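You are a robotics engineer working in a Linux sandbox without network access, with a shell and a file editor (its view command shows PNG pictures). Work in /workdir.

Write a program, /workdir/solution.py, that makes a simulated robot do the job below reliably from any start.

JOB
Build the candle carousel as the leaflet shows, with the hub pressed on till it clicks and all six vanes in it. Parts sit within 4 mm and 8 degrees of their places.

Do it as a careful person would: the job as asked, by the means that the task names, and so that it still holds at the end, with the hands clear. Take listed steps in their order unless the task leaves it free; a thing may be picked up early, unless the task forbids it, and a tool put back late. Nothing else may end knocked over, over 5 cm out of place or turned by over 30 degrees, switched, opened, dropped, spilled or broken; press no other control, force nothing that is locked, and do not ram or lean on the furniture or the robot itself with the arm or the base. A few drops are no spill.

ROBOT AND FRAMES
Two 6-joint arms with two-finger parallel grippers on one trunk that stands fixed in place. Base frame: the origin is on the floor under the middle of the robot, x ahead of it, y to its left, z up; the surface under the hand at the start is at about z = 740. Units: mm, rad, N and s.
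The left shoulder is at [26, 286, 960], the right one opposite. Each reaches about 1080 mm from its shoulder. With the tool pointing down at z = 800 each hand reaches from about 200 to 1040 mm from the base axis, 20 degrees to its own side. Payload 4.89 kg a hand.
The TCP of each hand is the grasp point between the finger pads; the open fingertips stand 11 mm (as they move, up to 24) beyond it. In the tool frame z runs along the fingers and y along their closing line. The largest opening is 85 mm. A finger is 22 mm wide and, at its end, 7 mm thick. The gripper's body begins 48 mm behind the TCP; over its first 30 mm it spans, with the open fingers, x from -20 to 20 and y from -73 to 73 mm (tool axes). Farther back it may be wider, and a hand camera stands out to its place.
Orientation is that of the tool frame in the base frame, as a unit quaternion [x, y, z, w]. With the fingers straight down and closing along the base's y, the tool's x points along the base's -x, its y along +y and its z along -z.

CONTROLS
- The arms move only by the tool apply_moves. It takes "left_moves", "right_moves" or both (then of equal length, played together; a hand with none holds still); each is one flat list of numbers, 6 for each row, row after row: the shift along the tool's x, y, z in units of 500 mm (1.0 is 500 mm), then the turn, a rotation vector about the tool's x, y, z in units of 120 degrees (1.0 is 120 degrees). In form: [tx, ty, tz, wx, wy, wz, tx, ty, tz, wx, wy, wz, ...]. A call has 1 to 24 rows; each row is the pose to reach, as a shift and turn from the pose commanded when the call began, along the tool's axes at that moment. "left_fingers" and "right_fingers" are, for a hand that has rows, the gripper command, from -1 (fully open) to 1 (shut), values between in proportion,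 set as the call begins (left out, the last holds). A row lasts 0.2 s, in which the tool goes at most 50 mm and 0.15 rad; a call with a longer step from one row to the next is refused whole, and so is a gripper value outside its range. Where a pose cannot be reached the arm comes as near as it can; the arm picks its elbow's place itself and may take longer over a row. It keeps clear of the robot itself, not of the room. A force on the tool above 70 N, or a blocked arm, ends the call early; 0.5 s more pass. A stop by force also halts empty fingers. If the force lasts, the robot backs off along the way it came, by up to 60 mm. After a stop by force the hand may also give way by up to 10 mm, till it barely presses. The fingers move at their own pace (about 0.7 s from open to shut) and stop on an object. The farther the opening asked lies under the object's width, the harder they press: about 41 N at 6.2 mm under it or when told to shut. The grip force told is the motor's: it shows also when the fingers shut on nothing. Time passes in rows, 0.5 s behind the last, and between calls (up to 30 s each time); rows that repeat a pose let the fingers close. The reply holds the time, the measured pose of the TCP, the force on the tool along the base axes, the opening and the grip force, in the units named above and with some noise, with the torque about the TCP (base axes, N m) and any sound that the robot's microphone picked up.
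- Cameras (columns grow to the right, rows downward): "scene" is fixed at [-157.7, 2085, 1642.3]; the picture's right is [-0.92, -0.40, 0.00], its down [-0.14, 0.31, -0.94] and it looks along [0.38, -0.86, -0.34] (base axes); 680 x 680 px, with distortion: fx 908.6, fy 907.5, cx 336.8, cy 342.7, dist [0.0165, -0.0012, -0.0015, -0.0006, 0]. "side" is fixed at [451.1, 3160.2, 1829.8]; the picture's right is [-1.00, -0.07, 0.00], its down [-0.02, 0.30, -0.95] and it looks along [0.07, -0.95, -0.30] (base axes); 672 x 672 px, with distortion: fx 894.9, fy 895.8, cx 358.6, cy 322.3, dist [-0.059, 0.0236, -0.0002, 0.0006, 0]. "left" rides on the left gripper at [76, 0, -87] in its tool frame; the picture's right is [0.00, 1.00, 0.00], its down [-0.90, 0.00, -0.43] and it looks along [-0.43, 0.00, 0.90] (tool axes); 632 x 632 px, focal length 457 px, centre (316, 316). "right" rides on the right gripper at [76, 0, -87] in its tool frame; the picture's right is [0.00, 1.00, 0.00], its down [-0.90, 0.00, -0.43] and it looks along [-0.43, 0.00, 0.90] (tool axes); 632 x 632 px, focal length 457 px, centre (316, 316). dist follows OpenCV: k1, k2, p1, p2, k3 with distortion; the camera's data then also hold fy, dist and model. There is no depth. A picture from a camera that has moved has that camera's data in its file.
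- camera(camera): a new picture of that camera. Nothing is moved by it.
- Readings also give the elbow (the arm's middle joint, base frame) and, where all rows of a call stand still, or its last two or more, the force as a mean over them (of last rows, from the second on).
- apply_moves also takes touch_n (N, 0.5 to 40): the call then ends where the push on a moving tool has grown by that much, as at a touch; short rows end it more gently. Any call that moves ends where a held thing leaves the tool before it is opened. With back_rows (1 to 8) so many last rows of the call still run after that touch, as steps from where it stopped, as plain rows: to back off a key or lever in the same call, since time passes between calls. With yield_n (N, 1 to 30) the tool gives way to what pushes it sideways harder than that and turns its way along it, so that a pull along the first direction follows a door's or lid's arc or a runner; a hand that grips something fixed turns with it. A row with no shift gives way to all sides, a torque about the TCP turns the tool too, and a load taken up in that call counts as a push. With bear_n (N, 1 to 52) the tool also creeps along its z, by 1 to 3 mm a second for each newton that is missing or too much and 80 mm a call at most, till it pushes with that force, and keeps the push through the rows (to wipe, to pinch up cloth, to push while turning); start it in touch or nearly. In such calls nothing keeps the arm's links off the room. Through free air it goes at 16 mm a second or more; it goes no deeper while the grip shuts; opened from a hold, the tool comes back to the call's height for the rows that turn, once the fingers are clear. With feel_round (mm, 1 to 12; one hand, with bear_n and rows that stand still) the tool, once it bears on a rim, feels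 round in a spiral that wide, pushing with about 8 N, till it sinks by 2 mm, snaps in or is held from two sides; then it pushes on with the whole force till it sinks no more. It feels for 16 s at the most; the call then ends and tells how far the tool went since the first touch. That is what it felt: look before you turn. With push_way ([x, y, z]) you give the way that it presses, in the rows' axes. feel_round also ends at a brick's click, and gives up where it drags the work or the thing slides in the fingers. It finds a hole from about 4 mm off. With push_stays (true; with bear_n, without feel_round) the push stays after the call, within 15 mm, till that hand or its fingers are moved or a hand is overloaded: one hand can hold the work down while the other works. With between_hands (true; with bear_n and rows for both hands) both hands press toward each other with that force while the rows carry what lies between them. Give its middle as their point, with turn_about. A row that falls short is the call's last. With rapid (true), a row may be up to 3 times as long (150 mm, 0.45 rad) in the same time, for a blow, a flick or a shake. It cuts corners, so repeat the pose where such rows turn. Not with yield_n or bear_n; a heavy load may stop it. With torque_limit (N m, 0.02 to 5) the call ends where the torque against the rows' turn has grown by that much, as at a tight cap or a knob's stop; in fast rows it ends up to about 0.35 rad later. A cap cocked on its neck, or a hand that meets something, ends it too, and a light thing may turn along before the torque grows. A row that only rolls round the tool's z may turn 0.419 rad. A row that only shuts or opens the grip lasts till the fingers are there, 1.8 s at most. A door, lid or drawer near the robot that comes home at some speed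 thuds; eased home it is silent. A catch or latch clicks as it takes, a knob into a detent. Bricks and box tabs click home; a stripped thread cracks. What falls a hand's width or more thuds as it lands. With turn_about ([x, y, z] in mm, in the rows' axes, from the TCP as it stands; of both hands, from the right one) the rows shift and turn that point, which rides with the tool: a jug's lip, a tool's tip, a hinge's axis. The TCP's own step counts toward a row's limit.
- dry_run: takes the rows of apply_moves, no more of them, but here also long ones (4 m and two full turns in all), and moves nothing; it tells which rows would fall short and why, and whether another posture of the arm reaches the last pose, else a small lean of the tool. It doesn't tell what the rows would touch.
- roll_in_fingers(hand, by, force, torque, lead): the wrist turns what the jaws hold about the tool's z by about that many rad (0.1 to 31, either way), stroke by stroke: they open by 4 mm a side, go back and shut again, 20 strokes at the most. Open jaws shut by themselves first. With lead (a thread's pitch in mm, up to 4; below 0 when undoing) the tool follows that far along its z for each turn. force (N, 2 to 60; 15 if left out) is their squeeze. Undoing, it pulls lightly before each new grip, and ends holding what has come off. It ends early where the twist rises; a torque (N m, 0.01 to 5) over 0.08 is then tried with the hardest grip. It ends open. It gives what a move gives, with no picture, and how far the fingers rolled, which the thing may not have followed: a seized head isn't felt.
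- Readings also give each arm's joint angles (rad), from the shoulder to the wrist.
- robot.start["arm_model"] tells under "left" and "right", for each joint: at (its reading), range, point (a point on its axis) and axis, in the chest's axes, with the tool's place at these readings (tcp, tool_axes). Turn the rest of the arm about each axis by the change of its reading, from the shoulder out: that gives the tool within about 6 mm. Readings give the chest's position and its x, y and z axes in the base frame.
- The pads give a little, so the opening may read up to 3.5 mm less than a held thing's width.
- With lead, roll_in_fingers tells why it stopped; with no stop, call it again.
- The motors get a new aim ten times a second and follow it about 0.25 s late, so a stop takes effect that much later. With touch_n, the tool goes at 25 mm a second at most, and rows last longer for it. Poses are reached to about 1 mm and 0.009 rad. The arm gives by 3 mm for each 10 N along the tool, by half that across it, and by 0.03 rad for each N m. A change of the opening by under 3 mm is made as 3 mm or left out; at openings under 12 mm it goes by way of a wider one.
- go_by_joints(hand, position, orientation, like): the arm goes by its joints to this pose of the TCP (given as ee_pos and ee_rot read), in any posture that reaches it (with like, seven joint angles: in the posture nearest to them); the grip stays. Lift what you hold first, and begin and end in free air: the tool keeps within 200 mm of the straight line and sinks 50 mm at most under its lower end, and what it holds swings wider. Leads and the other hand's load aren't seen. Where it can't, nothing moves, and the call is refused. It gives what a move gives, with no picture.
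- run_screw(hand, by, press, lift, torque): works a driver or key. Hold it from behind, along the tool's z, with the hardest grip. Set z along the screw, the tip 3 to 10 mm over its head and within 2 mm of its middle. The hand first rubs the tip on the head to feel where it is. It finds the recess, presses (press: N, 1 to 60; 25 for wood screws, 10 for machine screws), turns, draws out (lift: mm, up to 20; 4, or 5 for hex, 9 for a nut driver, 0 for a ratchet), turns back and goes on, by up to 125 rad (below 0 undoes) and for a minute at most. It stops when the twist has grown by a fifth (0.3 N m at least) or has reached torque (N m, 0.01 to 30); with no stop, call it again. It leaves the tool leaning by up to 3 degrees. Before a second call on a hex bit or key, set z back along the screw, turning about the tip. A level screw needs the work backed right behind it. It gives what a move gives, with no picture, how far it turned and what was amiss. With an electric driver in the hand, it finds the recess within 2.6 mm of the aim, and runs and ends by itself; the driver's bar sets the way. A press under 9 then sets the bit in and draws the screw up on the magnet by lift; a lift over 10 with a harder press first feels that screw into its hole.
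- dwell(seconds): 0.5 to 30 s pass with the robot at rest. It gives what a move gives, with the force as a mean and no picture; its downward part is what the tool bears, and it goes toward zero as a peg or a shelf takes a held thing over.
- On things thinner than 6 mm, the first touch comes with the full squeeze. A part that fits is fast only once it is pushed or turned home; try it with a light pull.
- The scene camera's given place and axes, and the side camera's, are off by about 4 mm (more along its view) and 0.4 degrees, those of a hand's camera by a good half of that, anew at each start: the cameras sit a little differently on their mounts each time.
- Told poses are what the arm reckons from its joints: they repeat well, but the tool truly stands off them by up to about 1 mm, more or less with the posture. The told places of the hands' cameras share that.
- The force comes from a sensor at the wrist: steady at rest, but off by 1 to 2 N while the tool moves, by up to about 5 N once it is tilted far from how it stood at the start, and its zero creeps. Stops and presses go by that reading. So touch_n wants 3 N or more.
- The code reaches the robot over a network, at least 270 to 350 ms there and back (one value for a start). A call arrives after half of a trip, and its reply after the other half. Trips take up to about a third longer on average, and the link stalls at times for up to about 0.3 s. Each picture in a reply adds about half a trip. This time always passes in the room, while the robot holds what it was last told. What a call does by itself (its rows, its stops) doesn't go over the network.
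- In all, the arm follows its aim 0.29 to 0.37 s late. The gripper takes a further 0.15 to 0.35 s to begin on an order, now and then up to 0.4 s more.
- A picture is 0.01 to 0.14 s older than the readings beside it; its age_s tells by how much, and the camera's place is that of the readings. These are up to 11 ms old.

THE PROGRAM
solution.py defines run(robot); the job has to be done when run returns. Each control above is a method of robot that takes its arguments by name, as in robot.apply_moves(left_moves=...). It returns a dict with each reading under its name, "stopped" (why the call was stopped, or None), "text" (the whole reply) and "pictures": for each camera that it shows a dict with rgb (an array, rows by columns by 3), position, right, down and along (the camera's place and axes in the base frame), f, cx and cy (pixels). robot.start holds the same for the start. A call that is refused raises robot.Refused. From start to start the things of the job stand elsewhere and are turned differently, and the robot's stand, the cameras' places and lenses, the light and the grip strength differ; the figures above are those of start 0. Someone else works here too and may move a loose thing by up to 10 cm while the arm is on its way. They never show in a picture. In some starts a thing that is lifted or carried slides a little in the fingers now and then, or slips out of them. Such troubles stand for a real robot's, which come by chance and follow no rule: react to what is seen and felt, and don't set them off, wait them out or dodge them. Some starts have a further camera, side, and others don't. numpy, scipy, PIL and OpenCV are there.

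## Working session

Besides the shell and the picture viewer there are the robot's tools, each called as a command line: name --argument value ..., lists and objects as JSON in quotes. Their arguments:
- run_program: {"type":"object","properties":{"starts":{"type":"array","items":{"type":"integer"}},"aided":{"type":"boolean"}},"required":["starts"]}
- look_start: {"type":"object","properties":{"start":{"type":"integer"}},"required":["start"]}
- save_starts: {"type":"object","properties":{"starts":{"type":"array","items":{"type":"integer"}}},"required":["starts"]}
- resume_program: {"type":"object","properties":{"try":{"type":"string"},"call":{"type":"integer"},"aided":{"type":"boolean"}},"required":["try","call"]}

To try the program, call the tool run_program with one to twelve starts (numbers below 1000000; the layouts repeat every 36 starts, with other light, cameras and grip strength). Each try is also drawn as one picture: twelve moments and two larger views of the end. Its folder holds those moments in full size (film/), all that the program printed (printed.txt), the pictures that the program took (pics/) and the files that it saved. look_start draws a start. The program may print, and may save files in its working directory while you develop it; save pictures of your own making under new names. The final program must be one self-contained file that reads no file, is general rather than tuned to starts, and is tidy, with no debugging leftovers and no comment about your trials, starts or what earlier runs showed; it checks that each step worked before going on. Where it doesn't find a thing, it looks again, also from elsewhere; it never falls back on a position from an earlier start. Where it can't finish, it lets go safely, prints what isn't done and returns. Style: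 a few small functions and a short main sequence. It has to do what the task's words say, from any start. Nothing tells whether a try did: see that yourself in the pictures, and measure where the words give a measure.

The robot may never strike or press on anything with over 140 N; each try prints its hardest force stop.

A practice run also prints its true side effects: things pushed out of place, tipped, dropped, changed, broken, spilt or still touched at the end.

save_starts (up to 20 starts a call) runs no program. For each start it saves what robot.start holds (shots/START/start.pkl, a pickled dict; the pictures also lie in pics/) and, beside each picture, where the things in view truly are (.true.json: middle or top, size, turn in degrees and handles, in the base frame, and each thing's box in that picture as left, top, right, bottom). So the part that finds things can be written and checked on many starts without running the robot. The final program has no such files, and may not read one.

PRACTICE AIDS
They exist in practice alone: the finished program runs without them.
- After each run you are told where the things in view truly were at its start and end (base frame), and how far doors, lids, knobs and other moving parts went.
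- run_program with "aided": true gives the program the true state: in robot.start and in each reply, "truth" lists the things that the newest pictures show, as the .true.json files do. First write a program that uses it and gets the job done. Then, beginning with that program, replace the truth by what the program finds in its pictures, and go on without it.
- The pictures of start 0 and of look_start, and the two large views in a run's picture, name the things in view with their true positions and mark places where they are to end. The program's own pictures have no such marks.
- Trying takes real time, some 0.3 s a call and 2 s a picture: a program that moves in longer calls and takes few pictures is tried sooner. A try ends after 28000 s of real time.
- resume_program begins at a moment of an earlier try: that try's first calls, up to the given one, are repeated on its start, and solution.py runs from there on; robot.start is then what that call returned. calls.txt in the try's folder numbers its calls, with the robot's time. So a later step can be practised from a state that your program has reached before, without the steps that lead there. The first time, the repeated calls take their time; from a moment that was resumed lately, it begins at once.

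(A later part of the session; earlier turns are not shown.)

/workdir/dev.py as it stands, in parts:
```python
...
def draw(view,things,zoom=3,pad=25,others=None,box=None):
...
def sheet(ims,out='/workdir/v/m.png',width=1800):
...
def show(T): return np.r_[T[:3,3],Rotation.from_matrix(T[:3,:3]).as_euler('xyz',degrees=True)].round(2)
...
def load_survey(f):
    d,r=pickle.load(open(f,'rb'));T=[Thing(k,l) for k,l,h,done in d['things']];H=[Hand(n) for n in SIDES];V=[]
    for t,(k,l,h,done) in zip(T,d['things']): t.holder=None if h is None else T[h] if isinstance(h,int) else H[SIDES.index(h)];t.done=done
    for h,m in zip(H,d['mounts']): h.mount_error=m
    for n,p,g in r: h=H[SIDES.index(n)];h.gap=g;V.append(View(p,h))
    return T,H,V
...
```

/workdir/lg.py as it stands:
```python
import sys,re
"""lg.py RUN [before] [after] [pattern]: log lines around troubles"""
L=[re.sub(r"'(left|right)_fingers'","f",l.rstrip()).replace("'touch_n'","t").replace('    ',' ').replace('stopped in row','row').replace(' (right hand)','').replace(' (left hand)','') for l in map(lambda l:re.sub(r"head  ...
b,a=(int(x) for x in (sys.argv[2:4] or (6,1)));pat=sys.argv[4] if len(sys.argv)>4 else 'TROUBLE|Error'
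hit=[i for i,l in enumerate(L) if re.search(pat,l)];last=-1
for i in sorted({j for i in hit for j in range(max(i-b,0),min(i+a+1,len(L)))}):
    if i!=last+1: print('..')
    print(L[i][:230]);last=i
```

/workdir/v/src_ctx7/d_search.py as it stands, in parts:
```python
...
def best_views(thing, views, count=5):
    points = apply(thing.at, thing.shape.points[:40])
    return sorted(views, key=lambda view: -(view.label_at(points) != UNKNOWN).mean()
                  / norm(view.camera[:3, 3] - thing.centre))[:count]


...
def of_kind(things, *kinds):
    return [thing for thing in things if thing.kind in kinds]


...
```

```bash
cd /workdir && tail -1 v/sim_a.txt | cut -c1-200
cat solution.py
```

```text
34 [773. -61.] 25s cpu 579s H8:6> vaR0:2 H8:6> vaR0:2 vaR0:3 vaR0:5 vaL-15:8 TURN30r:5 vaL0:7
import sys; sys.path.insert(0,'/workdir')
from wrap import run
```

run_program --starts '[60,61,62,63,64,65,66,67,68,69,71,91]'

```text
start 60: the program ran to its end; ended at 902 s after 468 calls; force stops 0; side effects: none; picture: runs/020_start60/film.png
truly, at the start (base frame, mm): carousel base middle [694.0, 60.0, 762.0], turned -97.0 degrees; carousel turntable middle [547.0, -282.0, 827.0], turned -155.0 degrees; wooden tree middle [426.0, -83.0, 772.0], turned 4.0 degrees; wooden tree middle [540.0, 32.0, 772.0], turned -12.0 degrees; wooden snowman middle [732.0, -398.0, 772.0], turned 175.0 degrees; turned post middle [736.0, -109.0, 819.0], turned -81.0 degrees; red candle middle [680.0, -118.0, 780.0], turned -81.0 degrees; turned post middle [744.0, -164.0, 819.0], turned -81.0 degrees; red candle middle [689.0, -172.0, 780.0], turned -81.0 degrees; turned post middle [753.0, -218.0, 819.0], turned -81.0 degrees; red candle middle [698.0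, -227.0, 780.0], turned -81.0 degrees; turned post middle [762.0, -272.0, 819.0], turned -81.0 degrees; red candle middle [707.0, -281.0, 780.0], turned -81.0 degrees; cross yoke middle [685.0, 330.0, 746.0], turned -44.0 degrees; fan vane middle [519.0, 495.0, 765.0], turned 0.0 degrees; fan vane middle [553.0, 582.0, 751.0], turned -179.0 degrees
truly, at the end (base frame, mm): carousel base middle [694.0, 60.0, 762.0], turned -97.0 degrees; carousel turntable middle [694.0, 60.0, 843.0], turned -127.0 degrees; wooden tree middle [690.0, 25.0, 816.0], turned 45.0 degrees; wooden tree middle [666.0, 82.0, 816.0], turned -3.0 degrees; wooden snowman middle [727.0, 74.0, 817.0], turned -142.0 degrees; turned post middle [631.0, 11.0, 825.0], turned -68.0 degrees; red candle middle [615.0, 70.0, 804.0], turned -67.0 degrees; turned post middle [645.0, 123.0, 825.0], turned -54.0 degrees; red candle middle [684.0, -19.0, 804.0], turned -37.0 degrees; turned post middle [743.0, -3.0, 825.0], turned -88.0 degrees; red candle middle [704.0, 140.0, 804.0], turned -101.0 degrees; turned post middle [757.0, 109.0, 825.0], turned -52.0 degrees; red candle middle [773.0, 50.0, 804.0], turned -172.0 degrees; cross yoke middle [694.0, 60.0, 889.0], turned -142.0 degrees; fan vane middle [631.0, 32.0, 932.0], turned -156.0 degrees; fan vane middle [750.0, 19.0, 932.0], turned -36.0 degrees
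The carousel is built.
done 20 real 3207

start 61: the program ran to its end; ended at 899 s after 442 calls; force stops 0; side effects: none; picture: runs/020_start61/film.png
truly, at the start (base frame, mm): carousel base middle [633.0, -84.0, 762.0], turned 112.0 degrees; carousel turntable middle [561.0, -313.0, 820.0], turned 30.0 degrees; wooden tree middle [788.0, -311.0, 772.0], turned 141.0 degrees; wooden tree middle [614.0, -525.0, 772.0], turned 9.0 degrees; wooden snowman middle [486.0, -453.0, 772.0], turned 102.0 degrees; turned post middle [728.0, -261.0, 819.0], turned -91.0 degrees; red candle middle [672.0, -260.0, 780.0], turned -91.0 degrees; turned post middle [727.0, -316.0, 819.0], turned -91.0 degrees; red candle middle [671.0, -315.0, 780.0], turned -91.0 degrees; turned post middle [726.0, -371.0, 819.0], turned -91.0 degrees; red candle middle [670.0, -370.0, 780.0], turned -91.0 degrees; turned post middle [725.0, -426.0, 819.0], turned -91.0 degrees; red candle middle [669.0, -425.0, 780.0], turned -91.0 degrees; cross yoke middle [711.0, 268.0, 746.0], turned 179.0 degrees; fan vane middle [498.0, 325.0, 765.0], turned 8.0 degrees; fan vane middle [569.0, 457.0, 751.0], turned 49.0 degrees
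truly, at the end (base frame, mm): carousel base middle [633.0, -84.0, 762.0], turned 112.0 degrees; carousel turntable middle [633.0, -84.0, 843.0], turned 51.0 degrees; wooden tree middle [662.0, -106.0, 816.0], turned 176.0 degrees; wooden tree middle [600.0, -97.0, 816.0], turned 48.0 degrees; wooden snowman middle [639.0, -48.0, 817.0], turned -174.0 degrees; turned post middle [601.0, -157.0, 825.0], turned -85.0 degrees; red candle middle [558.0, -113.0, 804.0], turned -24.0 degrees; turned post middle [560.0, -52.0, 825.0], turned -69.0 degrees; red candle middle [662.0, -158.0, 804.0], turned -39.0 degrees; turned post middle [706.0, -116.0, 825.0], turned -53.0 degrees; red candle middle [603.0, -10.0, 804.0], turned -99.0 degrees; turned post middle [665.0, -11.0, 825.0], turned -55.0 degrees; red candle middle [707.0, -54.0, 804.0], turned -144.0 degrees; cross yoke middle [634.0, -84.0, 889.0], turned 157.0 degrees; fan vane middle [564.0, -84.0, 932.0], turned -180.0 degrees; fan vane middle [598.0, -24.0, 932.0], turned 120.0 degrees
The carousel is built.
done 20 real 3267

start 62: the program ran to its end; ended at 1020 s after 540 calls; force stops 0; side effects: none; picture: runs/020_start62/film.png
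truly, at the start (base frame, mm): carousel base middle [772.0, 12.0, 762.0], turned -83.0 degrees; carousel turntable middle [569.0, 22.0, 827.0], turned 97.0 degrees; wooden tree middle [527.0, -105.0, 772.0], turned -47.0 degrees; wooden tree middle [662.0, -267.0, 772.0], turned -30.0 degrees; wooden snowman middle [544.0, -282.0, 772.0], turned 171.0 degrees; turned post middle [831.0, -181.0, 819.0], turned -82.0 degrees; red candle middle [775.0, -189.0, 780.0], turned -82.0 degrees; turned post middle [838.0, -236.0, 819.0], turned -82.0 degrees; red candle middle [782.0, -243.0, 780.0], turned -82.0 degrees; turned post middle [845.0, -290.0, 819.0], turned -82.0 degrees; red candle middle [790.0, -298.0, 780.0], turned -82.0 degrees; turned post middle [852.0, -345.0, 819.0], turned -82.0 degrees; red candle middle [797.0, -352.0, 780.0], turned -82.0 degrees; cross yoke middle [819.0, 274.0, 746.0], turned -57.0 degrees; fan vane middle [658.0, 540.0, 751.0], turned -133.0 degrees; fan vane middle [628.0, 453.0, 765.0], turned 10.0 degrees
truly, at the end (base frame, mm): carousel base middle [772.0, 11.0, 762.0], turned -83.0 degrees; carousel turntable middle [772.0, 12.0, 843.0], turned 97.0 degrees; wooden tree middle [751.0, 40.0, 816.0], turned -54.0 degrees; wooden tree middle [758.0, -21.0, 816.0], turned 22.0 degrees; wooden snowman middle [808.0, 15.0, 817.0], turned -150.0 degrees; turned post middle [723.0, -51.0, 825.0], turned -68.0 degrees; red candle middle [693.0, 1.0, 804.0], turned -22.0 degrees; turned post middle [708.0, 61.0, 825.0], turned -81.0 degrees; red candle middle [782.0, -68.0, 804.0], turned -23.0 degrees; turned post middle [835.0, -38.0, 825.0], turned -53.0 degrees; red candle middle [761.0, 91.0, 804.0], turned -101.0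 degrees; turned post middle [820.0, 74.0, 825.0], turned -53.0 degrees; red candle middle [851.0, 22.0, 804.0], turned -97.0 degrees; cross yoke middle [772.0, 12.0, 889.0], turned -128.0 degrees; fan vane middle [841.0, 20.0, 932.0], turned 7.0 degrees; fan vane middle [813.0, -44.0, 932.0], turned -53.0 degrees
Trying again: the hub slipped out of the fingers
Trying again: the vane slipped out of the fingers
The carousel is built.
done 20 real 3555

start 63: the program ran to its end; ended at 1027 s after 536 calls; force stops 0; side effects: none; picture: runs/020_start63/film.png
truly, at the start (base frame, mm): carousel base middle [655.0, -16.0, 762.0], turned -92.0 degrees; carousel turntable middle [539.0, -155.0, 820.0], turned 92.0 degrees; wooden tree middle [753.0, -152.0, 772.0], turned 87.0 degrees; wooden tree middle [890.0, -214.0, 772.0], turned -140.0 degrees; wooden snowman middle [491.0, -444.0, 772.0], turned -62.0 degrees; turned post middle [708.0, -228.0, 819.0], turned -95.0 degrees; red candle middle [653.0, -223.0, 780.0], turned -95.0 degrees; turned post middle [704.0, -283.0, 819.0], turned -95.0 degrees; red candle middle [648.0, -278.0, 780.0], turned -95.0 degrees; turned post middle [699.0, -337.0, 819.0], turned -95.0 degrees; red candle middle [643.0, -333.0, 780.0], turned -95.0 degrees; turned post middle [694.0, -392.0, 819.0], turned -95.0 degrees; red candle middle [639.0, -387.0, 780.0], turned -95.0 degrees; cross yoke middle [686.0, 236.0, 746.0], turned -48.0 degrees; fan vane middle [700.0, 508.0, 751.0], turned 21.0 degrees; fan vane middle [532.0, 346.0, 765.0], turned 0.0 degrees
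truly, at the end (base frame, mm): carousel base middle [655.0, -16.0, 762.0], turned -92.0 degrees; carousel turntable middle [655.0, -16.0, 843.0], turned 44.0 degrees; wooden tree middle [621.0, -25.0, 816.0], turned 115.0 degrees; wooden tree middle [681.0, -41.0, 816.0], turned -48.0 degrees; wooden snowman middle [665.0, 19.0, 817.0], turned 15.0 degrees; turned post middle [597.0, -71.0, 825.0], turned -78.0 degrees; red candle middle [575.0, -13.0, 804.0], turned -77.0 degrees; turned post middle [600.0, 43.0, 825.0], turned -63.0 degrees; red candle middle [652.0, -96.0, 804.0], turned -77.0 degrees; turned post middle [710.0, -74.0, 825.0], turned -78.0 degrees; red candle middle [657.0, 64.0, 804.0], turned -136.0 degrees; turned post middle [714.0, 39.0, 825.0], turned -62.0 degrees; red candle middle [736.0, -19.0, 804.0], turned -107.0 degrees; cross yoke middle [655.0, -16.0, 889.0], turned -47.0 degrees; fan vane middle [674.0, -82.0, 932.0], turned -74.0 degrees; fan vane middle [637.0, 51.0, 933.0], turned 105.0 degrees
The carousel is built.
done 20 real 3554

start 64: the program ran to its end; ended at 952 s after 469 calls; force stops 0; side effects: none; picture: runs/020_start64/film.png
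truly, at the start (base frame, mm): carousel base middle [772.0, 37.0, 762.0], turned -97.0 degrees; carousel turntable middle [530.0, 10.0, 827.0], turned -169.0 degrees; wooden tree middle [590.0, -401.0, 772.0], turned 98.0 degrees; wooden tree middle [496.0, -273.0, 772.0], turned 107.0 degrees; wooden snowman middle [882.0, -236.0, 772.0], turned 29.0 degrees; turned post middle [740.0, -152.0, 819.0], turned -103.0 degrees; red candle middle [686.0, -140.0, 780.0], turned -103.0 degrees; turned post middle [728.0, -206.0, 819.0], turned -103.0 degrees; red candle middle [674.0, -193.0, 780.0], turned -103.0 degrees; turned post middle [716.0, -259.0, 819.0], turned -103.0 degrees; red candle middle [662.0, -247.0, 780.0], turned -103.0 degrees; turned post middle [704.0, -313.0, 819.0], turned -103.0 degrees; red candle middle [650.0, -301.0, 780.0], turned -103.0 degrees; cross yoke middle [748.0, 323.0, 746.0], turned -45.0 degrees; fan vane middle [739.0, 536.0, 751.0], turned 54.0 degrees; fan vane middle [605.0, 454.0, 765.0], turned 1.0 degrees
truly, at the end (base frame, mm): carousel base middle [772.0, 37.0, 762.0], turned -97.0 degrees; carousel turntable middle [773.0, 37.0, 843.0], turned -158.0 degrees; wooden tree middle [760.0, 70.0, 816.0], turned 59.0 degrees; wooden tree middle [751.0, 9.0, 816.0], turned 160.0 degrees; wooden snowman middle [808.0, 32.0, 817.0], turned 33.0 degrees; turned post middle [709.0, -12.0, 825.0], turned -98.0 degrees; red candle middle [693.0, 47.0, 804.0], turned -67.0 degrees; turned post middle [723.0, 100.0, 825.0], turned -83.0 degrees; red candle middle [762.0, -43.0, 804.0], turned -53.0 degrees; turned post middle [821.0, -26.0, 825.0], turned -82.0 degrees; red candle middle [782.0, 117.0, 804.0], turned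 -142.0 degrees; turned post middle [835.0, 86.0, 825.0], turned -84.0 degrees; red candle middle [852.0, 27.0, 804.0], turned -82.0 degrees; cross yoke middle [772.0, 37.0, 889.0], turned -143.0 degrees; fan vane middle [746.0, -27.0, 932.0], turned -113.0 degrees; fan vane middle [814.0, -18.0, 932.0], turned -53.0 degrees
Trying again: the fingers did not shut on the yoke
The carousel is built.
done 20 real 3337

start 65: the program ran to its end; ended at 845 s after 417 calls; force stops 0; side effects: none; picture: runs/020_start65/film.png
truly, at the start (base frame, mm): carousel base middle [758.0, -72.0, 762.0], turned 177.0 degrees; carousel turntable middle [527.0, -308.0, 835.0], turned -87.0 degrees; wooden tree middle [585.0, -133.0, 772.0], turned -154.0 degrees; wooden tree middle [766.0, -517.0, 772.0], turned 20.0 degrees; wooden snowman middle [601.0, -420.0, 772.0], turned 3.0 degrees; turned post middle [800.0, -260.0, 819.0], turned -114.0 degrees; red candle middle [748.0, -237.0, 780.0], turned -114.0 degrees; turned post middle [778.0, -310.0, 819.0], turned -114.0 degrees; red candle middle [726.0, -288.0, 780.0], turned -114.0 degrees; turned post middle [756.0, -360.0, 819.0], turned -114.0 degrees; red candle middle [704.0, -338.0, 780.0], turned -114.0 degrees; turned post middle [733.0, -411.0, 819.0], turned -114.0 degrees; red candle middle [682.0, -388.0, 780.0], turned -114.0 degrees; cross yoke middle [743.0, 194.0, 746.0], turned -55.0 degrees; fan vane middle [610.0, 314.0, 765.0], turned -6.0 degrees; fan vane middle [552.0, 450.0, 751.0], turned 147.0 degrees
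truly, at the end (base frame, mm): carousel base middle [758.0, -72.0, 762.0], turned 177.0 degrees; carousel turntable middle [758.0, -73.0, 843.0], turned -78.0 degrees; wooden tree middle [782.0, -99.0, 816.0], turned -52.0 degrees; wooden tree middle [724.0, -80.0, 816.0], turned 48.0 degrees; wooden snowman middle [770.0, -38.0, 817.0], turned 74.0 degrees; turned post middle [699.0, -127.0, 825.0], turned -109.0 degrees; red candle middle [678.0, -68.0, 804.0], turned -33.0 degrees; turned post middle [705.0, -13.0, 825.0], turned -79.0 degrees; red candle middle [754.0, -153.0, 804.0], turned -108.0 degrees; turned post middle [812.0, -132.0, 825.0], turned -95.0 degrees; red candle middle [762.0, 8.0, 804.0], turned -152.0 degrees; turned post middle [817.0, -19.0, 825.0], turned -94.0 degrees; red candle middle [838.0, -76.0, 804.0], turned -108.0 degrees; cross yoke middle [759.0, -72.0, 889.0], turned -138.0 degrees; fan vane middle [693.0, -51.0, 932.0], turned 162.0 degrees; fan vane middle [824.0, -94.0, 932.0], turned -18.0 degrees
The carousel is built.
done 20 real 3007

start 66: the program ran to its end; ended at 1085 s after 524 calls; force stops 0; side effects: none; picture: runs/020_start66/film.png
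truly, at the start (base frame, mm): carousel base middle [778.0, -67.0, 762.0], turned -90.0 degrees; carousel turntable middle [601.0, -263.0, 820.0], turned 50.0 degrees; wooden tree middle [718.0, -468.0, 772.0], turned 111.0 degrees; wooden tree middle [741.0, -402.0, 772.0], turned -62.0 degrees; wooden snowman middle [979.0, -391.0, 772.0], turned -31.0 degrees; turned post middle [871.0, -252.0, 819.0], turned -85.0 degrees; red candle middle [815.0, -256.0, 780.0], turned -85.0 degrees; turned post middle [876.0, -306.0, 819.0], turned -85.0 degrees; red candle middle [820.0, -311.0, 780.0], turned -85.0 degrees; turned post middle [881.0, -361.0, 819.0], turned -85.0 degrees; red candle middle [825.0, -366.0, 780.0], turned -85.0 degrees; turned post middle [885.0, -416.0, 819.0], turned -85.0 degrees; red candle middle [830.0, -421.0, 780.0], turned -85.0 degrees; cross yoke middle [845.0, 180.0, 746.0], turned -45.0 degrees; fan vane middle [663.0, 381.0, 764.0], turned 130.0 degrees; fan vane middle [798.0, 411.0, 751.0], turned 125.0 degrees
truly, at the end (base frame, mm): carousel base middle [778.0, -67.0, 762.0], turned -90.0 degrees; carousel turntable middle [778.0, -66.0, 843.0], turned 91.0 degrees; wooden tree middle [761.0, -98.0, 816.0], turned 159.0 degrees; wooden tree middle [761.0, -36.0, 816.0], turned -91.0 degrees; wooden snowman middle [815.0, -66.0, 817.0], turned 76.0 degrees; turned post middle [722.0, -123.0, 825.0], turned -75.0 degrees; red candle middle [698.0, -66.0, 804.0], turned -32.0 degrees; turned post middle [722.0, -10.0, 825.0], turned -60.0 degrees; red candle middle [777.0, -147.0, 804.0], turned -30.0 degrees; turned post middle [835.0, -124.0, 825.0], turned -60.0 degrees; red candle middle [778.0, 13.0, 804.0], turned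 -150.0 degrees; turned post middle [835.0, -10.0, 825.0], turned -62.0 degrees; cross yoke middle [778.0, -66.0, 889.0], turned -45.0 degrees; fan vane middle [663.0, 381.0, 764.0], turned 130.0 degrees; fan vane middle [813.0, -126.0, 932.0], turned -60.0 degrees; fan vane middle [682.0, 272.0, 765.0], turned -5.0 degrees
Trying again: the fingers did not shut on the vane
Trying again: the fingers did not shut on the vane
Trying again: the fingers did not shut on the vane
Trying again: the fingers did not shut on the vane
Trying again: the fingers did not shut on the vane
Trying again: the fingers did not shut on the vane
Trying again: the fingers did not shut on the vane
Not in place: vane, vane, vane, vane
done 16 real 3486

start 67: the program ran to its end; ended at 875 s after 453 calls; force stops 0; side effects: none; picture: runs/020_start67/film.png
truly, at the start (base frame, mm): carousel base middle [728.0, -48.0, 762.0], turned 9.0 degrees; carousel turntable middle [505.0, -143.0, 827.0], turned 167.0 degrees; wooden tree middle [665.0, -275.0, 772.0], turned -63.0 degrees; wooden tree middle [618.0, -404.0, 772.0], turned -82.0 degrees; wooden snowman middle [799.0, -470.0, 772.0], turned 150.0 degrees; turned post middle [800.0, -216.0, 819.0], turned -94.0 degrees; red candle middle [744.0, -212.0, 780.0], turned -94.0 degrees; turned post middle [796.0, -271.0, 819.0], turned -94.0 degrees; red candle middle [741.0, -267.0, 780.0], turned -94.0 degrees; turned post middle [793.0, -325.0, 819.0], turned -94.0 degrees; red candle middle [737.0, -322.0, 780.0], turned -94.0 degrees; turned post middle [789.0, -380.0, 819.0], turned -94.0 degrees; red candle middle [733.0, -377.0, 780.0], turned -94.0 degrees; cross yoke middle [750.0, 210.0, 746.0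], turned -35.0 degrees; fan vane middle [509.0, 491.0, 751.0], turned 102.0 degrees; fan vane middle [557.0, 346.0, 765.0], turned -1.0 degrees
truly, at the end (base frame, mm): carousel base middle [728.0, -48.0, 762.0], turned 9.0 degrees; carousel turntable middle [728.0, -48.0, 843.0], turned 174.0 degrees; wooden tree middle [758.0, -69.0, 816.0], turned -51.0 degrees; wooden tree middle [696.0, -63.0, 816.0], turned -45.0 degrees; wooden snowman middle [732.0, -13.0, 817.0], turned -123.0 degrees; turned post middle [681.0, -114.0, 825.0], turned -96.0 degrees; red candle middle [649.0, -62.0, 804.0], turned -20.0 degrees; turned post middle [663.0, -2.0, 825.0], turned -68.0 degrees; red candle middle [741.0, -127.0, 804.0], turned -64.0 degrees; turned post middle [793.0, -95.0, 825.0], turned -82.0 degrees; red candle middle [715.0, 31.0, 804.0], turned -126.0 degrees; turned post middle [774.0, 17.0, 825.0], turned -51.0 degrees; red candle middle [806.0, -35.0, 804.0], turned -96.0 degrees; cross yoke middle [728.0, -49.0, 889.0], turned -35.0 degrees; fan vane middle [792.0, -21.0, 933.0], turned 24.0 degrees; fan vane middle [672.0, -8.0, 932.0], turned 144.0 degrees
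The carousel is built.
done 20 real 3106

start 68: the program ran to its end; ended at 1034 s after 537 calls; force stops 0; side effects: none; picture: runs/020_start68/film.png
truly, at the start (base frame, mm): carousel base middle [700.0, -8.0, 762.0], turned -180.0 degrees; carousel turntable middle [488.0, 17.0, 827.0], turned 63.0 degrees; wooden tree middle [581.0, -317.0, 772.0], turned -118.0 degrees; wooden tree middle [677.0, -426.0, 772.0], turned -130.0 degrees; wooden snowman middle [474.0, -315.0, 772.0], turned 48.0 degrees; turned post middle [735.0, -172.0, 819.0], turned -90.0 degrees; red candle middle [679.0, -172.0, 780.0], turned -90.0 degrees; turned post middle [735.0, -227.0, 819.0], turned -90.0 degrees; red candle middle [679.0, -227.0, 780.0], turned -90.0 degrees; turned post middle [735.0, -282.0, 819.0], turned -90.0 degrees; red candle middle [679.0, -282.0, 780.0], turned -90.0 degrees; turned post middle [735.0, -337.0, 819.0], turned -90.0 degrees; red candle middle [679.0, -337.0, 780.0], turned -90.0 degrees; cross yoke middle [692.0, 230.0, 746.0], turned -86.0 degrees; fan vane middle [650.0, 583.0, 751.0], turned 61.0 degrees; fan vane middle [532.0, 539.0, 751.0], turned 13.0 degrees
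truly, at the end (base frame, mm): carousel base middle [700.0, -8.0, 762.0], turned -180.0 degrees; carousel turntable middle [700.0, -7.0, 843.0], turned 45.0 degrees; wooden tree middle [666.0, -16.0, 816.0], turned -103.0 degrees; wooden tree middle [725.0, -32.0, 816.0], turned 19.0 degrees; wooden snowman middle [709.0, 27.0, 817.0], turned 144.0 degrees; turned post middle [643.0, -64.0, 825.0], turned -90.0 degrees; red candle middle [620.0, -8.0, 804.0], turned -75.0 degrees; turned post middle [643.0, 49.0, 825.0], turned -61.0 degrees; red candle middle [700.0, -88.0, 804.0], turned -75.0 degrees; turned post middle [757.0, -65.0, 825.0], turned -76.0 degrees; red candle middle [699.0, 72.0, 804.0], turned -135.0 degrees; turned post middle [756.0, 49.0, 825.0], turned -60.0 degrees; red candle middle [780.0, -7.0, 804.0], turned -105.0 degrees; cross yoke middle [700.0, -8.0, 889.0], turned -134.0 degrees; fan vane middle [685.0, 60.0, 932.0], turned 103.0 degrees; fan vane middle [751.0, 40.0, 932.0], turned 43.0 degrees
The carousel is built.
done 20 real 3643

start 69: the program ran to its end; ended at 878 s after 439 calls; force stops 0; side effects: none; picture: runs/020_start69/film.png
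truly, at the start (base frame, mm): carousel base middle [706.0, -146.0, 762.0], turned -96.0 degrees; carousel turntable middle [572.0, -336.0, 835.0], turned -92.0 degrees; wooden tree middle [869.0, -322.0, 772.0], turned 148.0 degrees; wooden tree middle [569.0, -511.0, 772.0], turned 113.0 degrees; wooden snowman middle [506.0, -201.0, 772.0], turned 152.0 degrees; turned post middle [775.0, -345.0, 819.0], turned -99.0 degrees; red candle middle [720.0, -336.0, 780.0], turned -99.0 degrees; turned post middle [766.0, -400.0, 819.0], turned -99.0 degrees; red candle middle [711.0, -391.0, 780.0], turned -99.0 degrees; turned post middle [758.0, -454.0, 819.0], turned -99.0 degrees; red candle middle [702.0, -445.0, 780.0], turned -99.0 degrees; turned post middle [749.0, -508.0, 819.0], turned -99.0 degrees; red candle middle [694.0, -499.0, 780.0], turned -99.0 degrees; cross yoke middle [769.0, 115.0, 746.0], turned -70.0 degrees; fan vane middle [576.0, 296.0, 765.0], turned 0.0 degrees; fan vane middle [470.0, 289.0, 751.0], turned -105.0 degrees
truly, at the end (base frame, mm): carousel base middle [706.0, -146.0, 762.0], turned -96.0 degrees; carousel turntable middle [706.0, -145.0, 843.0], turned -82.0 degrees; wooden tree middle [728.0, -173.0, 816.0], turned -38.0 degrees; wooden tree middle [671.0, -151.0, 816.0], turned 153.0 degrees; wooden snowman middle [720.0, -112.0, 816.0], turned -170.0 degrees; turned post middle [644.0, -196.0, 825.0], turned -81.0 degrees; red candle middle [626.0, -137.0, 804.0], turned -37.0 degrees; turned post middle [656.0, -84.0, 825.0], turned -67.0 degrees; red candle middle [697.0, -226.0, 804.0], turned -81.0 degrees; turned post middle [756.0, -208.0, 825.0], turned -82.0 degrees; red candle middle [715.0, -66.0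, 804.0], turned -141.0 degrees; turned post middle [769.0, -96.0, 825.0], turned -67.0 degrees; red candle middle [786.0, -154.0, 804.0], turned -111.0 degrees; cross yoke middle [706.0, -146.0, 889.0], turned -51.0 degrees; fan vane middle [637.0, -137.0, 932.0], turned 173.0 degrees; fan vane middle [775.0, -154.0, 932.0], turned -7.0 degrees
The carousel is built.
done 20 real 3088

start 71: the program ran to its end; ended at 1024 s after 527 calls; force stops 0; side effects: none; picture: runs/020_start71/film.png
truly, at the start (base frame, mm): carousel base middle [700.0, 85.0, 762.0], turned -88.0 degrees; carousel turntable middle [620.0, -141.0, 820.0], turned 38.0 degrees; wooden tree middle [557.0, -321.0, 772.0], turned 32.0 degrees; wooden tree middle [661.0, -288.0, 772.0], turned -172.0 degrees; wooden snowman middle [969.0, -252.0, 772.0], turned 85.0 degrees; turned post middle [776.0, -131.0, 819.0], turned -90.0 degrees; red candle middle [720.0, -131.0, 780.0], turned -90.0 degrees; turned post middle [776.0, -186.0, 819.0], turned -90.0 degrees; red candle middle [720.0, -186.0, 780.0], turned -90.0 degrees; turned post middle [776.0, -241.0, 819.0], turned -90.0 degrees; red candle middle [720.0, -241.0, 780.0], turned -90.0 degrees; turned post middle [776.0, -296.0, 819.0], turned -90.0 degrees; red candle middle [720.0, -296.0, 780.0], turned -90.0 degrees; cross yoke middle [784.0, 344.0, 746.0], turned -58.0 degrees; fan vane middle [600.0, 622.0, 751.0], turned 8.0 degrees; fan vane middle [581.0, 431.0, 765.0], turned -4.0 degrees
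truly, at the end (base frame, mm): carousel base middle [700.0, 85.0, 762.0], turned -88.0 degrees; carousel turntable middle [700.0, 85.0, 843.0], turned 95.0 degrees; wooden tree middle [680.0, 114.0, 816.0], turned 37.0 degrees; wooden tree middle [685.0, 52.0, 816.0], turned -134.0 degrees; wooden snowman middle [736.0, 88.0, 817.0], turned -119.0 degrees; turned post middle [646.0, 25.0, 825.0], turned -74.0 degrees; red candle middle [620.0, 81.0, 804.0], turned -57.0 degrees; turned post middle [641.0, 138.0, 825.0], turned -73.0 degrees; red candle middle [703.0, 4.0, 804.0], turned -12.0 degrees; turned post middle [758.0, 31.0, 825.0], turned -73.0 degrees; red candle middle [696.0, 164.0, 804.0], turned -148.0 degrees; turned post middle [754.0, 144.0, 825.0], turned -59.0 degrees; red candle middle [779.0, 88.0, 804.0], turned -103.0 degrees; cross yoke middle [700.0, 85.0, 889.0], turned -133.0 degrees; fan vane middle [631.0, 79.0, 932.0], turned -175.0 degrees; fan vane middle [671.0, 22.0, 932.0], turned -115.0 degrees
The carousel is built.
done 20 real 3633

start 91: the program ran to its end; ended at 548 s after 268 calls; force stops 0; side effects: none; picture: runs/020_start91/film.png
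truly, at the start (base frame, mm): carousel base middle [800.0, 40.0, 762.0], turned -90.0 degrees; carousel turntable middle [681.0, -469.0, 827.0], turned -101.0 degrees; wooden tree middle [615.0, -265.0, 772.0], turned 14.0 degrees; wooden tree middle [948.0, -188.0, 772.0], turned 97.0 degrees; wooden snowman middle [950.0, -84.0, 772.0], turned -143.0 degrees; turned post middle [865.0, -194.0, 819.0], turned -89.0 degrees; red candle middle [809.0, -194.0, 780.0], turned -89.0 degrees; turned post middle [866.0, -249.0, 819.0], turned -89.0 degrees; red candle middle [810.0, -249.0, 780.0], turned -89.0 degrees; turned post middle [866.0, -304.0, 819.0], turned -89.0 degrees; red candle middle [810.0, -304.0, 780.0], turned -89.0 degrees; turned post middle [867.0, -359.0, 819.0], turned -89.0 degrees; red candle middle [811.0, -359.0, 780.0], turned -89.0 degrees; cross yoke middle [845.0, 280.0, 746.0], turned -45.0 degrees; fan vane middle [666.0, 499.0, 751.0], turned 14.0 degrees; fan vane middle [695.0, 366.0, 765.0], turned -6.0 degrees
truly, at the end (base frame, mm): carousel base middle [800.0, 40.0, 762.0], turned -90.0 degrees; carousel turntable middle [800.0, 40.0, 843.0], turned -75.0 degrees; wooden tree middle [825.0, 15.0, 816.0], turned 119.0 degrees; wooden tree middle [992.0, -280.0, 751.0], turned -12.0 degrees; wooden snowman middle [809.0, 74.0, 817.0], turned 164.0 degrees; turned post middle [865.0, -194.0, 819.0], turned -89.0 degrees; red candle middle [809.0, -194.0, 780.0], turned -89.0 degrees; turned post middle [866.0, -249.0, 819.0], turned -89.0 degrees; red candle middle [810.0, -249.0, 780.0], turned -89.0 degrees; turned post middle [866.0, -304.0, 819.0], turned -89.0 degrees; red candle middle [810.0, -304.0, 780.0], turned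 -89.0 degrees; turned post middle [867.0, -359.0, 819.0], turned -89.0 degrees; red candle middle [811.0, -359.0, 780.0], turned -89.0 degrees; cross yoke middle [845.0, 280.0, 746.0], turned -45.0 degrees; fan vane middle [666.0, 499.0, 751.0], turned 14.0 degrees; fan vane middle [695.0, 366.0, 765.0], turned -6.0 degrees
Trying again: the turntable does not show in the fingers
Trying again: the turntable slipped out of the fingers
Trying again: the tree slipped out of the fingers
Trying again: the fingers did not shut on the tree
Trying again: the fingers did not shut on the tree
Trying again: the fingers did not shut on the tree
Trying again: the fingers did not shut on the tree
Trying again: the fingers did not shut on the tree
TROUBLE the fingers did not shut on the tree
done 3 real 1862
```

```bash
cd /workdir; python3 lg.py 020_start91 9 0 'TROUBLE' | grep -v " err " | cut -c1-200 | head -60; grep -E "plan|found" runs/020_start91/log.txt | cut -c1-250 | tail -14
```

```text
..
[21 64s] mv r 19 {f: 0.39} (679.7 -468.6 949.9) F(-0.7 -0.3 0.9) gap 26.4
[22 64s]   fit#1 turntable 0.87  d (0.5 -0.1 -0.8 0.1 0.0 -0.1) at (682.5 -469.1 739.2 -0.0 0.1 -70.6)
[23 68s] mv r 3 {t: 5} (679.3 -468.5 889.6) F(-0.3 -0.3 0.5) gap 26.4
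[24 69s] mv r 1 {f: 1.0} (679.2 -468.5 889.7) F(-0.8 -0.4 0.7) gap 12.0
[25 71s] mv r 3  (679.2 -468.5 950.0) F(-0.6 -0.3 -0.2) gap 11.2
[26 71s] TROUBLE the turntable does not show in the fingers
[26 71s]   fit#2 turntable 0.06 LOW d (-0.0 0.0 0.0 0.0 -0.0 0.0) at (682.6 -469.7 799.7 -0.0 -0.1 -70.7)
[27 71s] TROUBLE the turntable does not show in the fingers
[27 71s]   fit#3 turntable 0.06 LOW d (-0.0 0.0 -0.0 -0.0 -0.0 0.0) at (682.5 -469.6 799.5 -0.0 -0.1 -70.7)
[27 71s] plan turntable (660.0 -400.0 740.0 0.0 0.0 150.0) 0.1s right w12 (-0 0 150 180 0 180) cost 1.3; right w12 (-0 0 150 180 0 180) cost 3.4;
[28 75s] mv r 7  (678.9 -468.3 954.6) F(-1.3 0.1 0.0) gap 0.0 STOP row 1: the held thing left the tool; the commanded pose is now the measured one
[29 77s] dwell   {'seconds': 1}
[29 77s] TROUBLE the turntable slipped out of the fingers
..
[87 200s] mv r 1 {f: 0.11} (949.6 -194.1 849.3) F(0.9 -1.1 0.1) gap 37.6
[88 200s]   fit#24 tree 0.77  d (-0.4 1.4 -0.6 -1.0 -0.1 0.3) at (949.4 -186.8 740.2 -0.9 -0.2 -2.4)
[89 204s] mv r 3 {t: 5} (948.5 -192.3 789.2) F(0.8 -1.0 0.6) gap 37.6
[90 206s] mv r 1 {f: 1.0} (948.4 -192.3 789.3) F(0.9 -1.1 0.6) gap 24.4
[91 208s] mv r 3  (948.4 -192.4 849.5) F(0.5 -0.9 0.4) gap 0.0 STOP row 3: the held thing left the tool; the commanded pose is now the measured one
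[92 210s] dwell   {'seconds': 1}
[92 210s] TROUBLE the tree slipped out of the fingers
..
[132 290s]   fit#35 tree 0.82  d (-1.0 0.0 0.1 0.4 0.1 0.4) at (977.8 -252.5 758.4 174.2 78.6 109.5)
[133 293s] mv r 3 {t: 5} (976.3 -261.9 775.0) F(-0.4 0.3 0.5) gap 35.6
[134 295s] mv r 1 {f: 1.0} (976.2 -261.9 775.0) F(-0.4 0.3 0.2) gap 27.6
[135 296s] mv r 1 {f: 0.15} (976.2 -261.9 775.0) F(-0.1 0.6 0.2) gap 36.0
[136 298s] mv r 2  (976.6 -261.8 834.6) F(0.1 -0.1 -0.2) gap 36.0
[136 298s] TROUBLE the fingers did not shut on the tree
..
[159 340s]   fit#36 tree 0.83  d (-0.8 0.1 0.7 -0.1 -0.1 -0.3) at (976.1 -253.2 758.6 173.9 78.4 110.3)
[160 344s] mv r 3 {t: 5} (974.7 -262.7 775.1) F(0.0 0.5 0.6) gap 36.4
[161 346s] mv r 1 {f: 1.0} (974.7 -262.6 775.1) F(-0.1 0.6 0.7) gap 27.2
[162 347s] mv r 1 {f: 0.15} (974.7 -262.6 775.1) F(0.2 0.8 0.6) gap 35.6
[163 349s] mv r 2  (975.1 -262.9 834.8) F(-0.4 0.3 0.0) gap 35.6
[163 349s] TROUBLE the fingers did not shut on the tree
..
[185 390s]   fit#37 tree 0.83  d (-0.8 -0.0 0.5 -0.2 -0.2 0.1) at (972.6 -255.0 758.6 173.7 78.4 112.3)
[186 394s] mv r 3 {t: 5} (971.5 -264.4 775.3) F(-0.5 1.2 0.3) gap 36.4
[187 395s] mv r 1 {f: 1.0} (971.5 -264.4 775.5) F(-0.6 1.0 0.7) gap 27.2
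[188 397s] mv r 1 {f: 0.15} (971.5 -264.4 775.5) F(-0.6 1.0 0.5) gap 35.6
[189 398s] mv r 2  (971.8 -264.1 835.1) F(-0.4 0.8 0.0) gap 35.6
[189 398s] TROUBLE the fingers did not shut on the tree
..
[211 438s]   fit#38 tree 0.82  d (-0.8 0.6 1.1 1.0 0.5 1.2) at (972.7 -255.0 759.1 174.0 77.8 112.8)
[212 442s] mv r 3 {t: 5} (974.1 -270.0 778.0) F(0.1 -0.5 0.2) gap 36.4
[213 444s] mv r 1 {f: 1.0} (974.0 -270.1 778.1) F(0.1 -0.4 0.0) gap 27.2
[214 445s] mv r 1 {f: 0.15} (974.0 -270.1 778.1) F(0.3 -0.4 -0.2) gap 36.9
[215 446s] mv r 2  (973.8 -270.1 837.9) F(0.0 -0.8 0.2) gap 36.9
[215 446s] TROUBLE the fingers did not shut on the tree
..
[237 487s]   fit#39 tree 0.82  d (-1.3 0.6 1.3 0.5 0.4 0.7) at (973.0 -254.8 759.1 175.0 77.3 113.5)
[238 491s] mv r 3 {t: 5} (974.5 -270.3 776.7) F(0.3 -0.6 0.4) gap 36.0
[239 492s] mv r 1 {f: 1.0} (974.6 -270.2 776.7) F(0.2 -0.9 0.7) gap 27.6
[240 494s] mv r 1 {f: 0.15} (974.6 -270.2 776.7) F(0.5 -0.8 0.6) gap 36.0
[241 496s] mv r 2  (974.3 -270.2 837.3) F(-0.3 -0.8 -0.2) gap 36.0
[241 496s] TROUBLE the fingers did not shut on the tree
..
[264 540s]   fit#40 tree 0.82  d (-0.6 -0.2 0.7 -0.0 -0.0 0.2) at (973.2 -255.0 758.6 175.2 78.5 113.5)
[265 544s] mv r 3 {t: 5} (972.2 -264.0 775.2) F(0.0 -0.1 0.9) gap 35.6
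[111 234s] found 25 done 2 [('tree', '(979 -252 758 174 79 109)', np.float64(0.66))] [] (-0.1 3.5 2.3 -0.5 -1.6 1.3) (1.0 0.4 2.7 -2.3 -2.0 1.1)
[111 234s] plan tree (979.0 -252.4 758.0 174.2 79.0 109.1) 0.2s NONE
[111 234s] plan tree (616.2 -265.0 740.1 -0.3 -0.5 -0.5) 2.2s right w24 (-8 0 48 180 30 180) cost 4.1; right w24 (-8 0 48 180 30 180) cost 3.8;
[129 279s] plan tree (979.0 -252.4 758.0 174.2 79.0 109.1) 0.2s NONE
[155 323s] found 25 done 3 [] [] (-0.1 3.5 2.3 -0.5 -1.6 1.3) (1.0 0.4 2.7 -2.3 -2.0 1.1)
[155 323s] plan tree (976.8 -253.5 757.9 174.0 78.3 110.7) 0.1s NONE
[182 374s] found 25 done 3 [] [] (-0.1 3.5 2.3 -0.5 -1.6 1.3) (1.0 0.4 2.7 -2.3 -2.0 1.1)
[182 374s] plan tree (973.4 -254.9 758.3 174.1 78.2 112.6) 0.1s NONE
[208 423s] found 25 done 3 [] [] (-0.1 3.5 2.3 -0.5 -1.6 1.3) (1.0 0.4 2.7 -2.3 -2.0 1.1)
[208 423s] plan tree (974.0 -255.2 757.4 173.5 78.9 111.1) 0.1s NONE
[234 473s] found 25 done 3 [] [] (-0.1 3.5 2.3 -0.5 -1.6 1.3) (1.0 0.4 2.7 -2.3 -2.0 1.1)
[234 473s] plan tree (974.5 -255.2 757.4 174.3 77.9 112.2) 0.2s NONE
[260 522s] found 25 done 3 [] [] (-0.1 3.5 2.3 -0.5 -1.6 1.3) (1.0 0.4 2.7 -2.3 -2.0 1.1)
[260 522s] plan tree (973.9 -254.8 757.9 175.3 78.4 113.5) 0.1s NONE
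```

```bash
cd /workdir && python3 lg.py 020_start66 9 0 'TROUBLE' | grep -v " err " | cut -c1-170 | head -26; grep -E "plan vane|found" runs/020_start66/log.txt | cut -c1-250 | tail -22; python3 lg.py 020_start64 9 0 'TROUBLE' | grep -v " err " | cut -c1-170
```

```text
..
[359 749s]   fit#199 vane 0.49  d (-0.6 -0.4 0.1 0.8 -1.0 -0.2) at (631.2 275.5 774.5 176.2 -1.1 -4.9)
[360 754s] mv l 3 {t: 5} (630.8 271.2 808.4) F(0.5 0.6 0.0) gap 22.1
[361 755s] mv l 1 {f: 1.0} (630.8 271.3 808.3) F(0.3 0.5 0.0) gap 0.0
[362 757s] mv l 1 {f: 0.48} (630.8 271.3 808.3) F(0.2 0.5 0.1) gap 22.1
[363 759s] mv l 2  (630.8 271.6 868.3) F(0.2 -0.2 0.0) gap 22.1
[363 759s] TROUBLE the fingers did not shut on the vane
..
[386 809s]   fit#200 vane 0.42  d (-0.7 0.5 -0.1 0.3 -0.6 -0.2) at (631.0 276.0 774.1 175.6 -1.1 -4.8)
[387 813s] mv l 3 {t: 5} (632.7 293.1 805.4) F(0.8 -1.3 -1.1) gap 22.1
[388 815s] mv l 1 {f: 1.0} (632.6 293.1 805.3) F(0.5 -1.5 -1.1) gap 0.0
[389 817s] mv l 1 {f: 0.48} (632.6 293.1 805.3) F(0.5 -1.2 -1.0) gap 22.1
[390 818s] mv l 2  (632.2 292.9 864.9) F(0.2 -2.0 -1.1) gap 22.1
[390 818s] TROUBLE the fingers did not shut on the vane
..
[413 862s]   fit#201 vane 0.56  d (1.0 0.8 -1.4 0.6 -0.9 -0.2) at (632.5 276.9 772.8 176.4 -1.3 -5.0)
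[414 866s] mv r 3 {t: 5} (631.0 271.5 809.7) F(0.2 -0.2 -0.2) gap 21.6
[415 867s] mv r 1 {f: 1.0} (630.9 271.4 809.6) F(0.2 -0.2 -0.2) gap 0.0
[416 869s] mv r 1 {f: 0.48} (631.0 271.4 809.6) F(0.3 -0.4 -0.1) gap 22.1
[417 871s] mv r 2  (630.6 271.6 870.1) F(-0.4 0.0 0.0) gap 22.1
[417 871s] TROUBLE the fingers did not shut on the vane
..
[439 911s]   fit#202 vane 0.47  d (-0.6 -0.3 -0.0 1.0 -0.8 -0.4) at (631.3 275.5 774.4 175.8 -1.1 -4.9)
[440 915s] mv l 3 {t: 5} (630.9 270.8 809.9) F(0.1 0.4 0.3) gap 22.1
[441 917s] mv l 1 {f: 1.0} (630.9 270.8 809.8) F(0.1 0.5 0.4) gap 0.0
[442 919s] mv l 1 {f: 0.48} (630.9 270.8 809.8) F(0.2 0.2 0.5) gap 22.1
[315 647s] plan vane (646.1 -66.5 746.6 -80.4 -4.8 -100.7) 0.0s NONE
[315 647s] plan vane (646.1 -66.5 746.6 -80.4 -4.8 -100.7) 2.0s left w8 (-0 -22 -12 180 81 -90) cost 5.7; right w12 (18 0 31 180 0 180) cost 2.2;
[355 735s] plan vane (631.8 275.7 775.2 175.4 -0.2 -4.7) 0.0s NONE
[355 735s] plan vane (631.8 275.7 775.2 175.4 -0.2 -4.7) 1.7s left w8 (0 6 -34 0 43 -90) cost 4.1; right w12 (18 0 28 180 0 180) cost 4.8;
[382 786s] found 25 done 16 [('vane', '(581 109 751 -60 2 -12)', np.float64(0.72))] [] (-0.9 3.2 -2.7 -2.8 2.8 1.1) (-1.5 -0.6 -1.9 -2.3 -0.6 -2.9)
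[382 786s] plan vane (631.7 275.4 774.6 175.2 -0.6 -4.6) 0.0s NONE
[382 786s] plan vane (631.7 275.4 774.6 175.2 -0.6 -4.6) 2.0s left w8 (-0 -14 -32 0 54 90) cost 4.2; right w12 (18 0 31 180 0 180) cost 4.7;
[409 845s] found 25 done 16 [] [] (-0.9 3.2 -2.7 -2.8 2.8 1.1) (-1.5 -0.6 -1.9 -2.3 -0.6 -2.9)
[409 845s] plan vane (631.5 276.0 774.9 175.8 -0.4 -4.8) 0.0s NONE
[409 845s] plan vane (631.5 276.0 774.9 175.8 -0.4 -4.8) 1.4s right w8 (-0 8 -36 -0 -43 90) cost 3.4; left w12 (18 0 28 180 0 180) cost 7.4;
[436 897s] found 25 done 16 [] [] (-0.9 3.2 -2.7 -2.8 2.8 1.1) (-1.5 -0.6 -1.9 -2.3 -0.6 -2.9)
[436 897s] plan vane (631.9 275.4 775.0 174.7 -0.3 -4.4) 0.0s NONE
[436 897s] plan vane (631.9 275.4 775.0 174.7 -0.3 -4.4) 1.3s left w8 (0 7 -35 0 43 -90) cost 3.7; right w12 (18 0 28 180 0 180) cost 6.0;
[462 947s] found 25 done 16 [] [] (-0.9 3.2 -2.7 -2.8 2.8 1.1) (-1.5 -0.6 -1.9 -2.3 -0.6 -2.9)
[462 947s] plan vane (631.7 275.6 775.1 175.8 -0.4 -4.8) 0.0s NONE
[462 947s] plan vane (631.7 275.6 775.1 175.8 -0.4 -4.8) 1.6s left w8 (0 6 -34 0 43 -90) cost 5.8; right w12 (18 0 31 180 0 180) cost 5.9;
[488 997s] found 25 done 16 [] [] (-0.9 3.2 -2.7 -2.8 2.8 1.1) (-1.5 -0.6 -1.9 -2.3 -0.6 -2.9)
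[488 997s] plan vane (631.6 275.8 775.1 175.9 -0.4 -4.8) 0.0s NONE
[488 997s] plan vane (631.6 275.8 775.1 175.9 -0.4 -4.8) 1.7s left w8 (-0 -12 -31 0 54 90) cost 6.8; right w12 (18 0 31 180 0 180) cost 5.5;
[515 1052s] found 25 done 16 [] [] (-0.9 3.2 -2.7 -2.8 2.8 1.1) (-1.5 -0.6 -1.9 -2.3 -0.6 -2.9)
[515 1052s] plan vane (631.7 275.5 774.9 174.6 -0.4 -4.5) 0.0s NONE
[515 1052s] plan vane (631.7 275.5 774.9 174.6 -0.4 -4.5) 1.6s left w8 (-0 6 -34 -0 -43 90) cost 5.1; right w12 (18 0 31 180 0 180) cost 5.2;
..
[245 494s]   fit#135 yoke 0.81  d (-0.4 -0.3 -0.1 0.1 -0.0 0.0) at (747.1 323.4 739.8 0.2 0.1 -45.0)
[246 498s] mv l 3 {t: 5} (724.8 300.4 765.4) F(-0.4 -0.1 0.0) gap 37.6
[247 500s] mv l 1 {f: 1.0} (724.8 300.4 765.6) F(-0.2 -0.1 0.3) gap 0.0
[248 501s] mv l 1 {f: 0.11} (724.8 300.4 765.6) F(-0.2 -0.1 0.1) gap 38.0
[249 503s] mv l 2  (724.9 300.5 825.2) F(-0.4 0.4 -0.5) gap 38.0
[249 503s] TROUBLE the fingers did not shut on the yoke
```

```bash
cd /workdir && grep -H -B7 "left the tool" runs/01[3-9]_*/log.txt runs/020_*/log.txt | grep -v -E " err |plan |^--" | sed -E 's/runs\///; s/\/log.txt.//; s/ +/ /g; s/; the commanded.*//' | cut -c1-150 | grep -B2 "left the tool"; python3 - <<'E'
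from dev import *
T,H,V=load_survey('runs/020_start66/survey381.pkl' if glob.glob('runs/020_start66/survey381.pkl') else sorted(glob.glob('runs/020_start66/survey3*.pkl'))[-1])
for t in of_kind(T,'vane','tray'): print(t.kind,show(t.at),t.holder and t.holder.kind,t.done)
p=min(of_kind(T,'vane'),key=lambda t:norm(t.at[:2,3]-(631,275)))
sheet([draw(v,[p],440,70,others=T) for v in best_views(p,V,4)])
E
```

```text
013_start2[54 115s] mv r 3 {'touch_n': 5} (676.0 -351.8 787.8) F(-0.6 0.5 -0.5) gap 38.5 
013_start2[55 117s] mv r 1 {'right_fingers': 1.0} (675.9 -351.9 787.8) F(-0.5 0.3 -0.2) gap 25.3 
013_start2[56 118s] mv r 3 (676.0 -351.9 847.6) F(-1.1 0.9 -0.2) gap 0.0 STOP stopped in row 3 (right hand): the held thing left the tool
--
013_start4[72 154s] mv r 4 (603.0 -338.2 846.8) F(0.7 0.2 0.1) gap 25.2 
013_start4[73 154s] fit#23 tree 0.61 d (-0.1 0.1 -2.2 -0.1 0.8 0.1) at (608.7 -338.1 801.7 -0.1 2.0 -0.7)
013_start4[74 156s] mv r 24 (603.4 -338.2 997.5) F(0.4 0.0 0.1) gap 0.0 STOP heard: thud | stopped in row 5 (right hand): the held thing left the tool
--
018_start44[362 688s] mv l 3 {'touch_n': 5} (876.4 415.5 765.0) F(-2.1 -0.2 0.2) gap 37.7 
018_start44[363 690s] mv l 1 {'left_fingers': 1.0} (876.3 415.4 765.1) F(-1.8 -0.7 0.3) gap 24.1 
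018_start44[364 691s] mv l 3 (876.4 415.5 825.0) F(-0.8 -0.3 -0.5) gap 0.0 STOP stopped in row 3 (left hand): the held thing left the tool
--
019_start55[276 530s] TROUBLE the vane does not show in the fingers
019_start55[276 530s] fit#154 vane 0.04 LOW d (-0.0 -0.0 0.0 0.0 0.0 0.0) at (579.8 62.8 805.8 -81.1 -5.4 -21.1)
019_start55[277 535s] mv r 11 (572.8 49.9 832.9) F(-0.4 0.0 0.5) gap 0.0 STOP stopped in row 1 (right hand): the held thing left the tool
--
020_start62[256 500s] mv l 3 (797.4 453.4 821.0) F(0.0 -0.3 -0.1) gap 57.5 
020_start62[257 500s] fit#148 hub 0.83 d (0.2 -0.5 0.2 0.4 0.2 0.0) at (796.6 453.1 800.0 0.0 -0.1 20.4)
020_start62[258 503s] mv l 17 (835.4 319.2 885.4) F(0.5 -0.5 0.1) gap 0.0 STOP stopped in row 6 (left hand): the held thing left the tool
--
020_start62[340 679s] mv l 3 {'touch_n': 5} (696.0 584.1 765.7) F(0.6 -0.9 1.2) gap 40.7 
020_start62[341 681s] mv l 1 {'left_fingers': 1.0} (695.8 584.6 766.2) F(-0.6 0.2 4.0) gap 26.9 
020_start62[342 682s] mv l 3 (695.8 584.0 825.2) F(0.4 -0.5 -0.3) gap 0.0 STOP stopped in row 3 (left hand): the held thing left the tool
--
020_start91[27 71s] TROUBLE the turntable does not show in the fingers
020_start91[27 71s] fit#3 turntable 0.06 LOW d (-0.0 0.0 -0.0 -0.0 -0.0 0.0) at (682.5 -469.6 799.5 -0.0 -0.1 -70.7)
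020_start91[28 75s] mv r 7 (678.9 -468.3 954.6) F(-1.3 0.1 0.0) gap 0.0 STOP stopped in row 1 (right hand): the held thing left the tool
--
020_start91[89 204s] mv r 3 {'touch_n': 5} (948.5 -192.3 789.2) F(0.8 -1.0 0.6) gap 37.6 
020_start91[90 206s] mv r 1 {'right_fingers': 1.0} (948.4 -192.3 789.3) F(0.9 -1.1 0.6) gap 24.4 
020_start91[91 208s] mv r 3 (948.4 -192.4 849.5) F(0.5 -0.9 0.4) gap 0.0 STOP stopped in row 3 (right hand): the held thing left the tool
tray [643.18 234.87 740.21  -0.18   1.09  -4.6 ] None False
vane [788.09 -84.59 930.78   1.67   2.47 -60.07] hub True
vane [787.84 -48.89 930.77   1.     1.8   60.09] hub True
vane [693.68 342.63 762.52  -4.07  -0.19 130.38] None False
vane [631.18 275.47 774.5  176.25  -1.11  -4.93] None False
vane [624.28 184.1  774.9  175.01  -0.52  -4.54] None False
```

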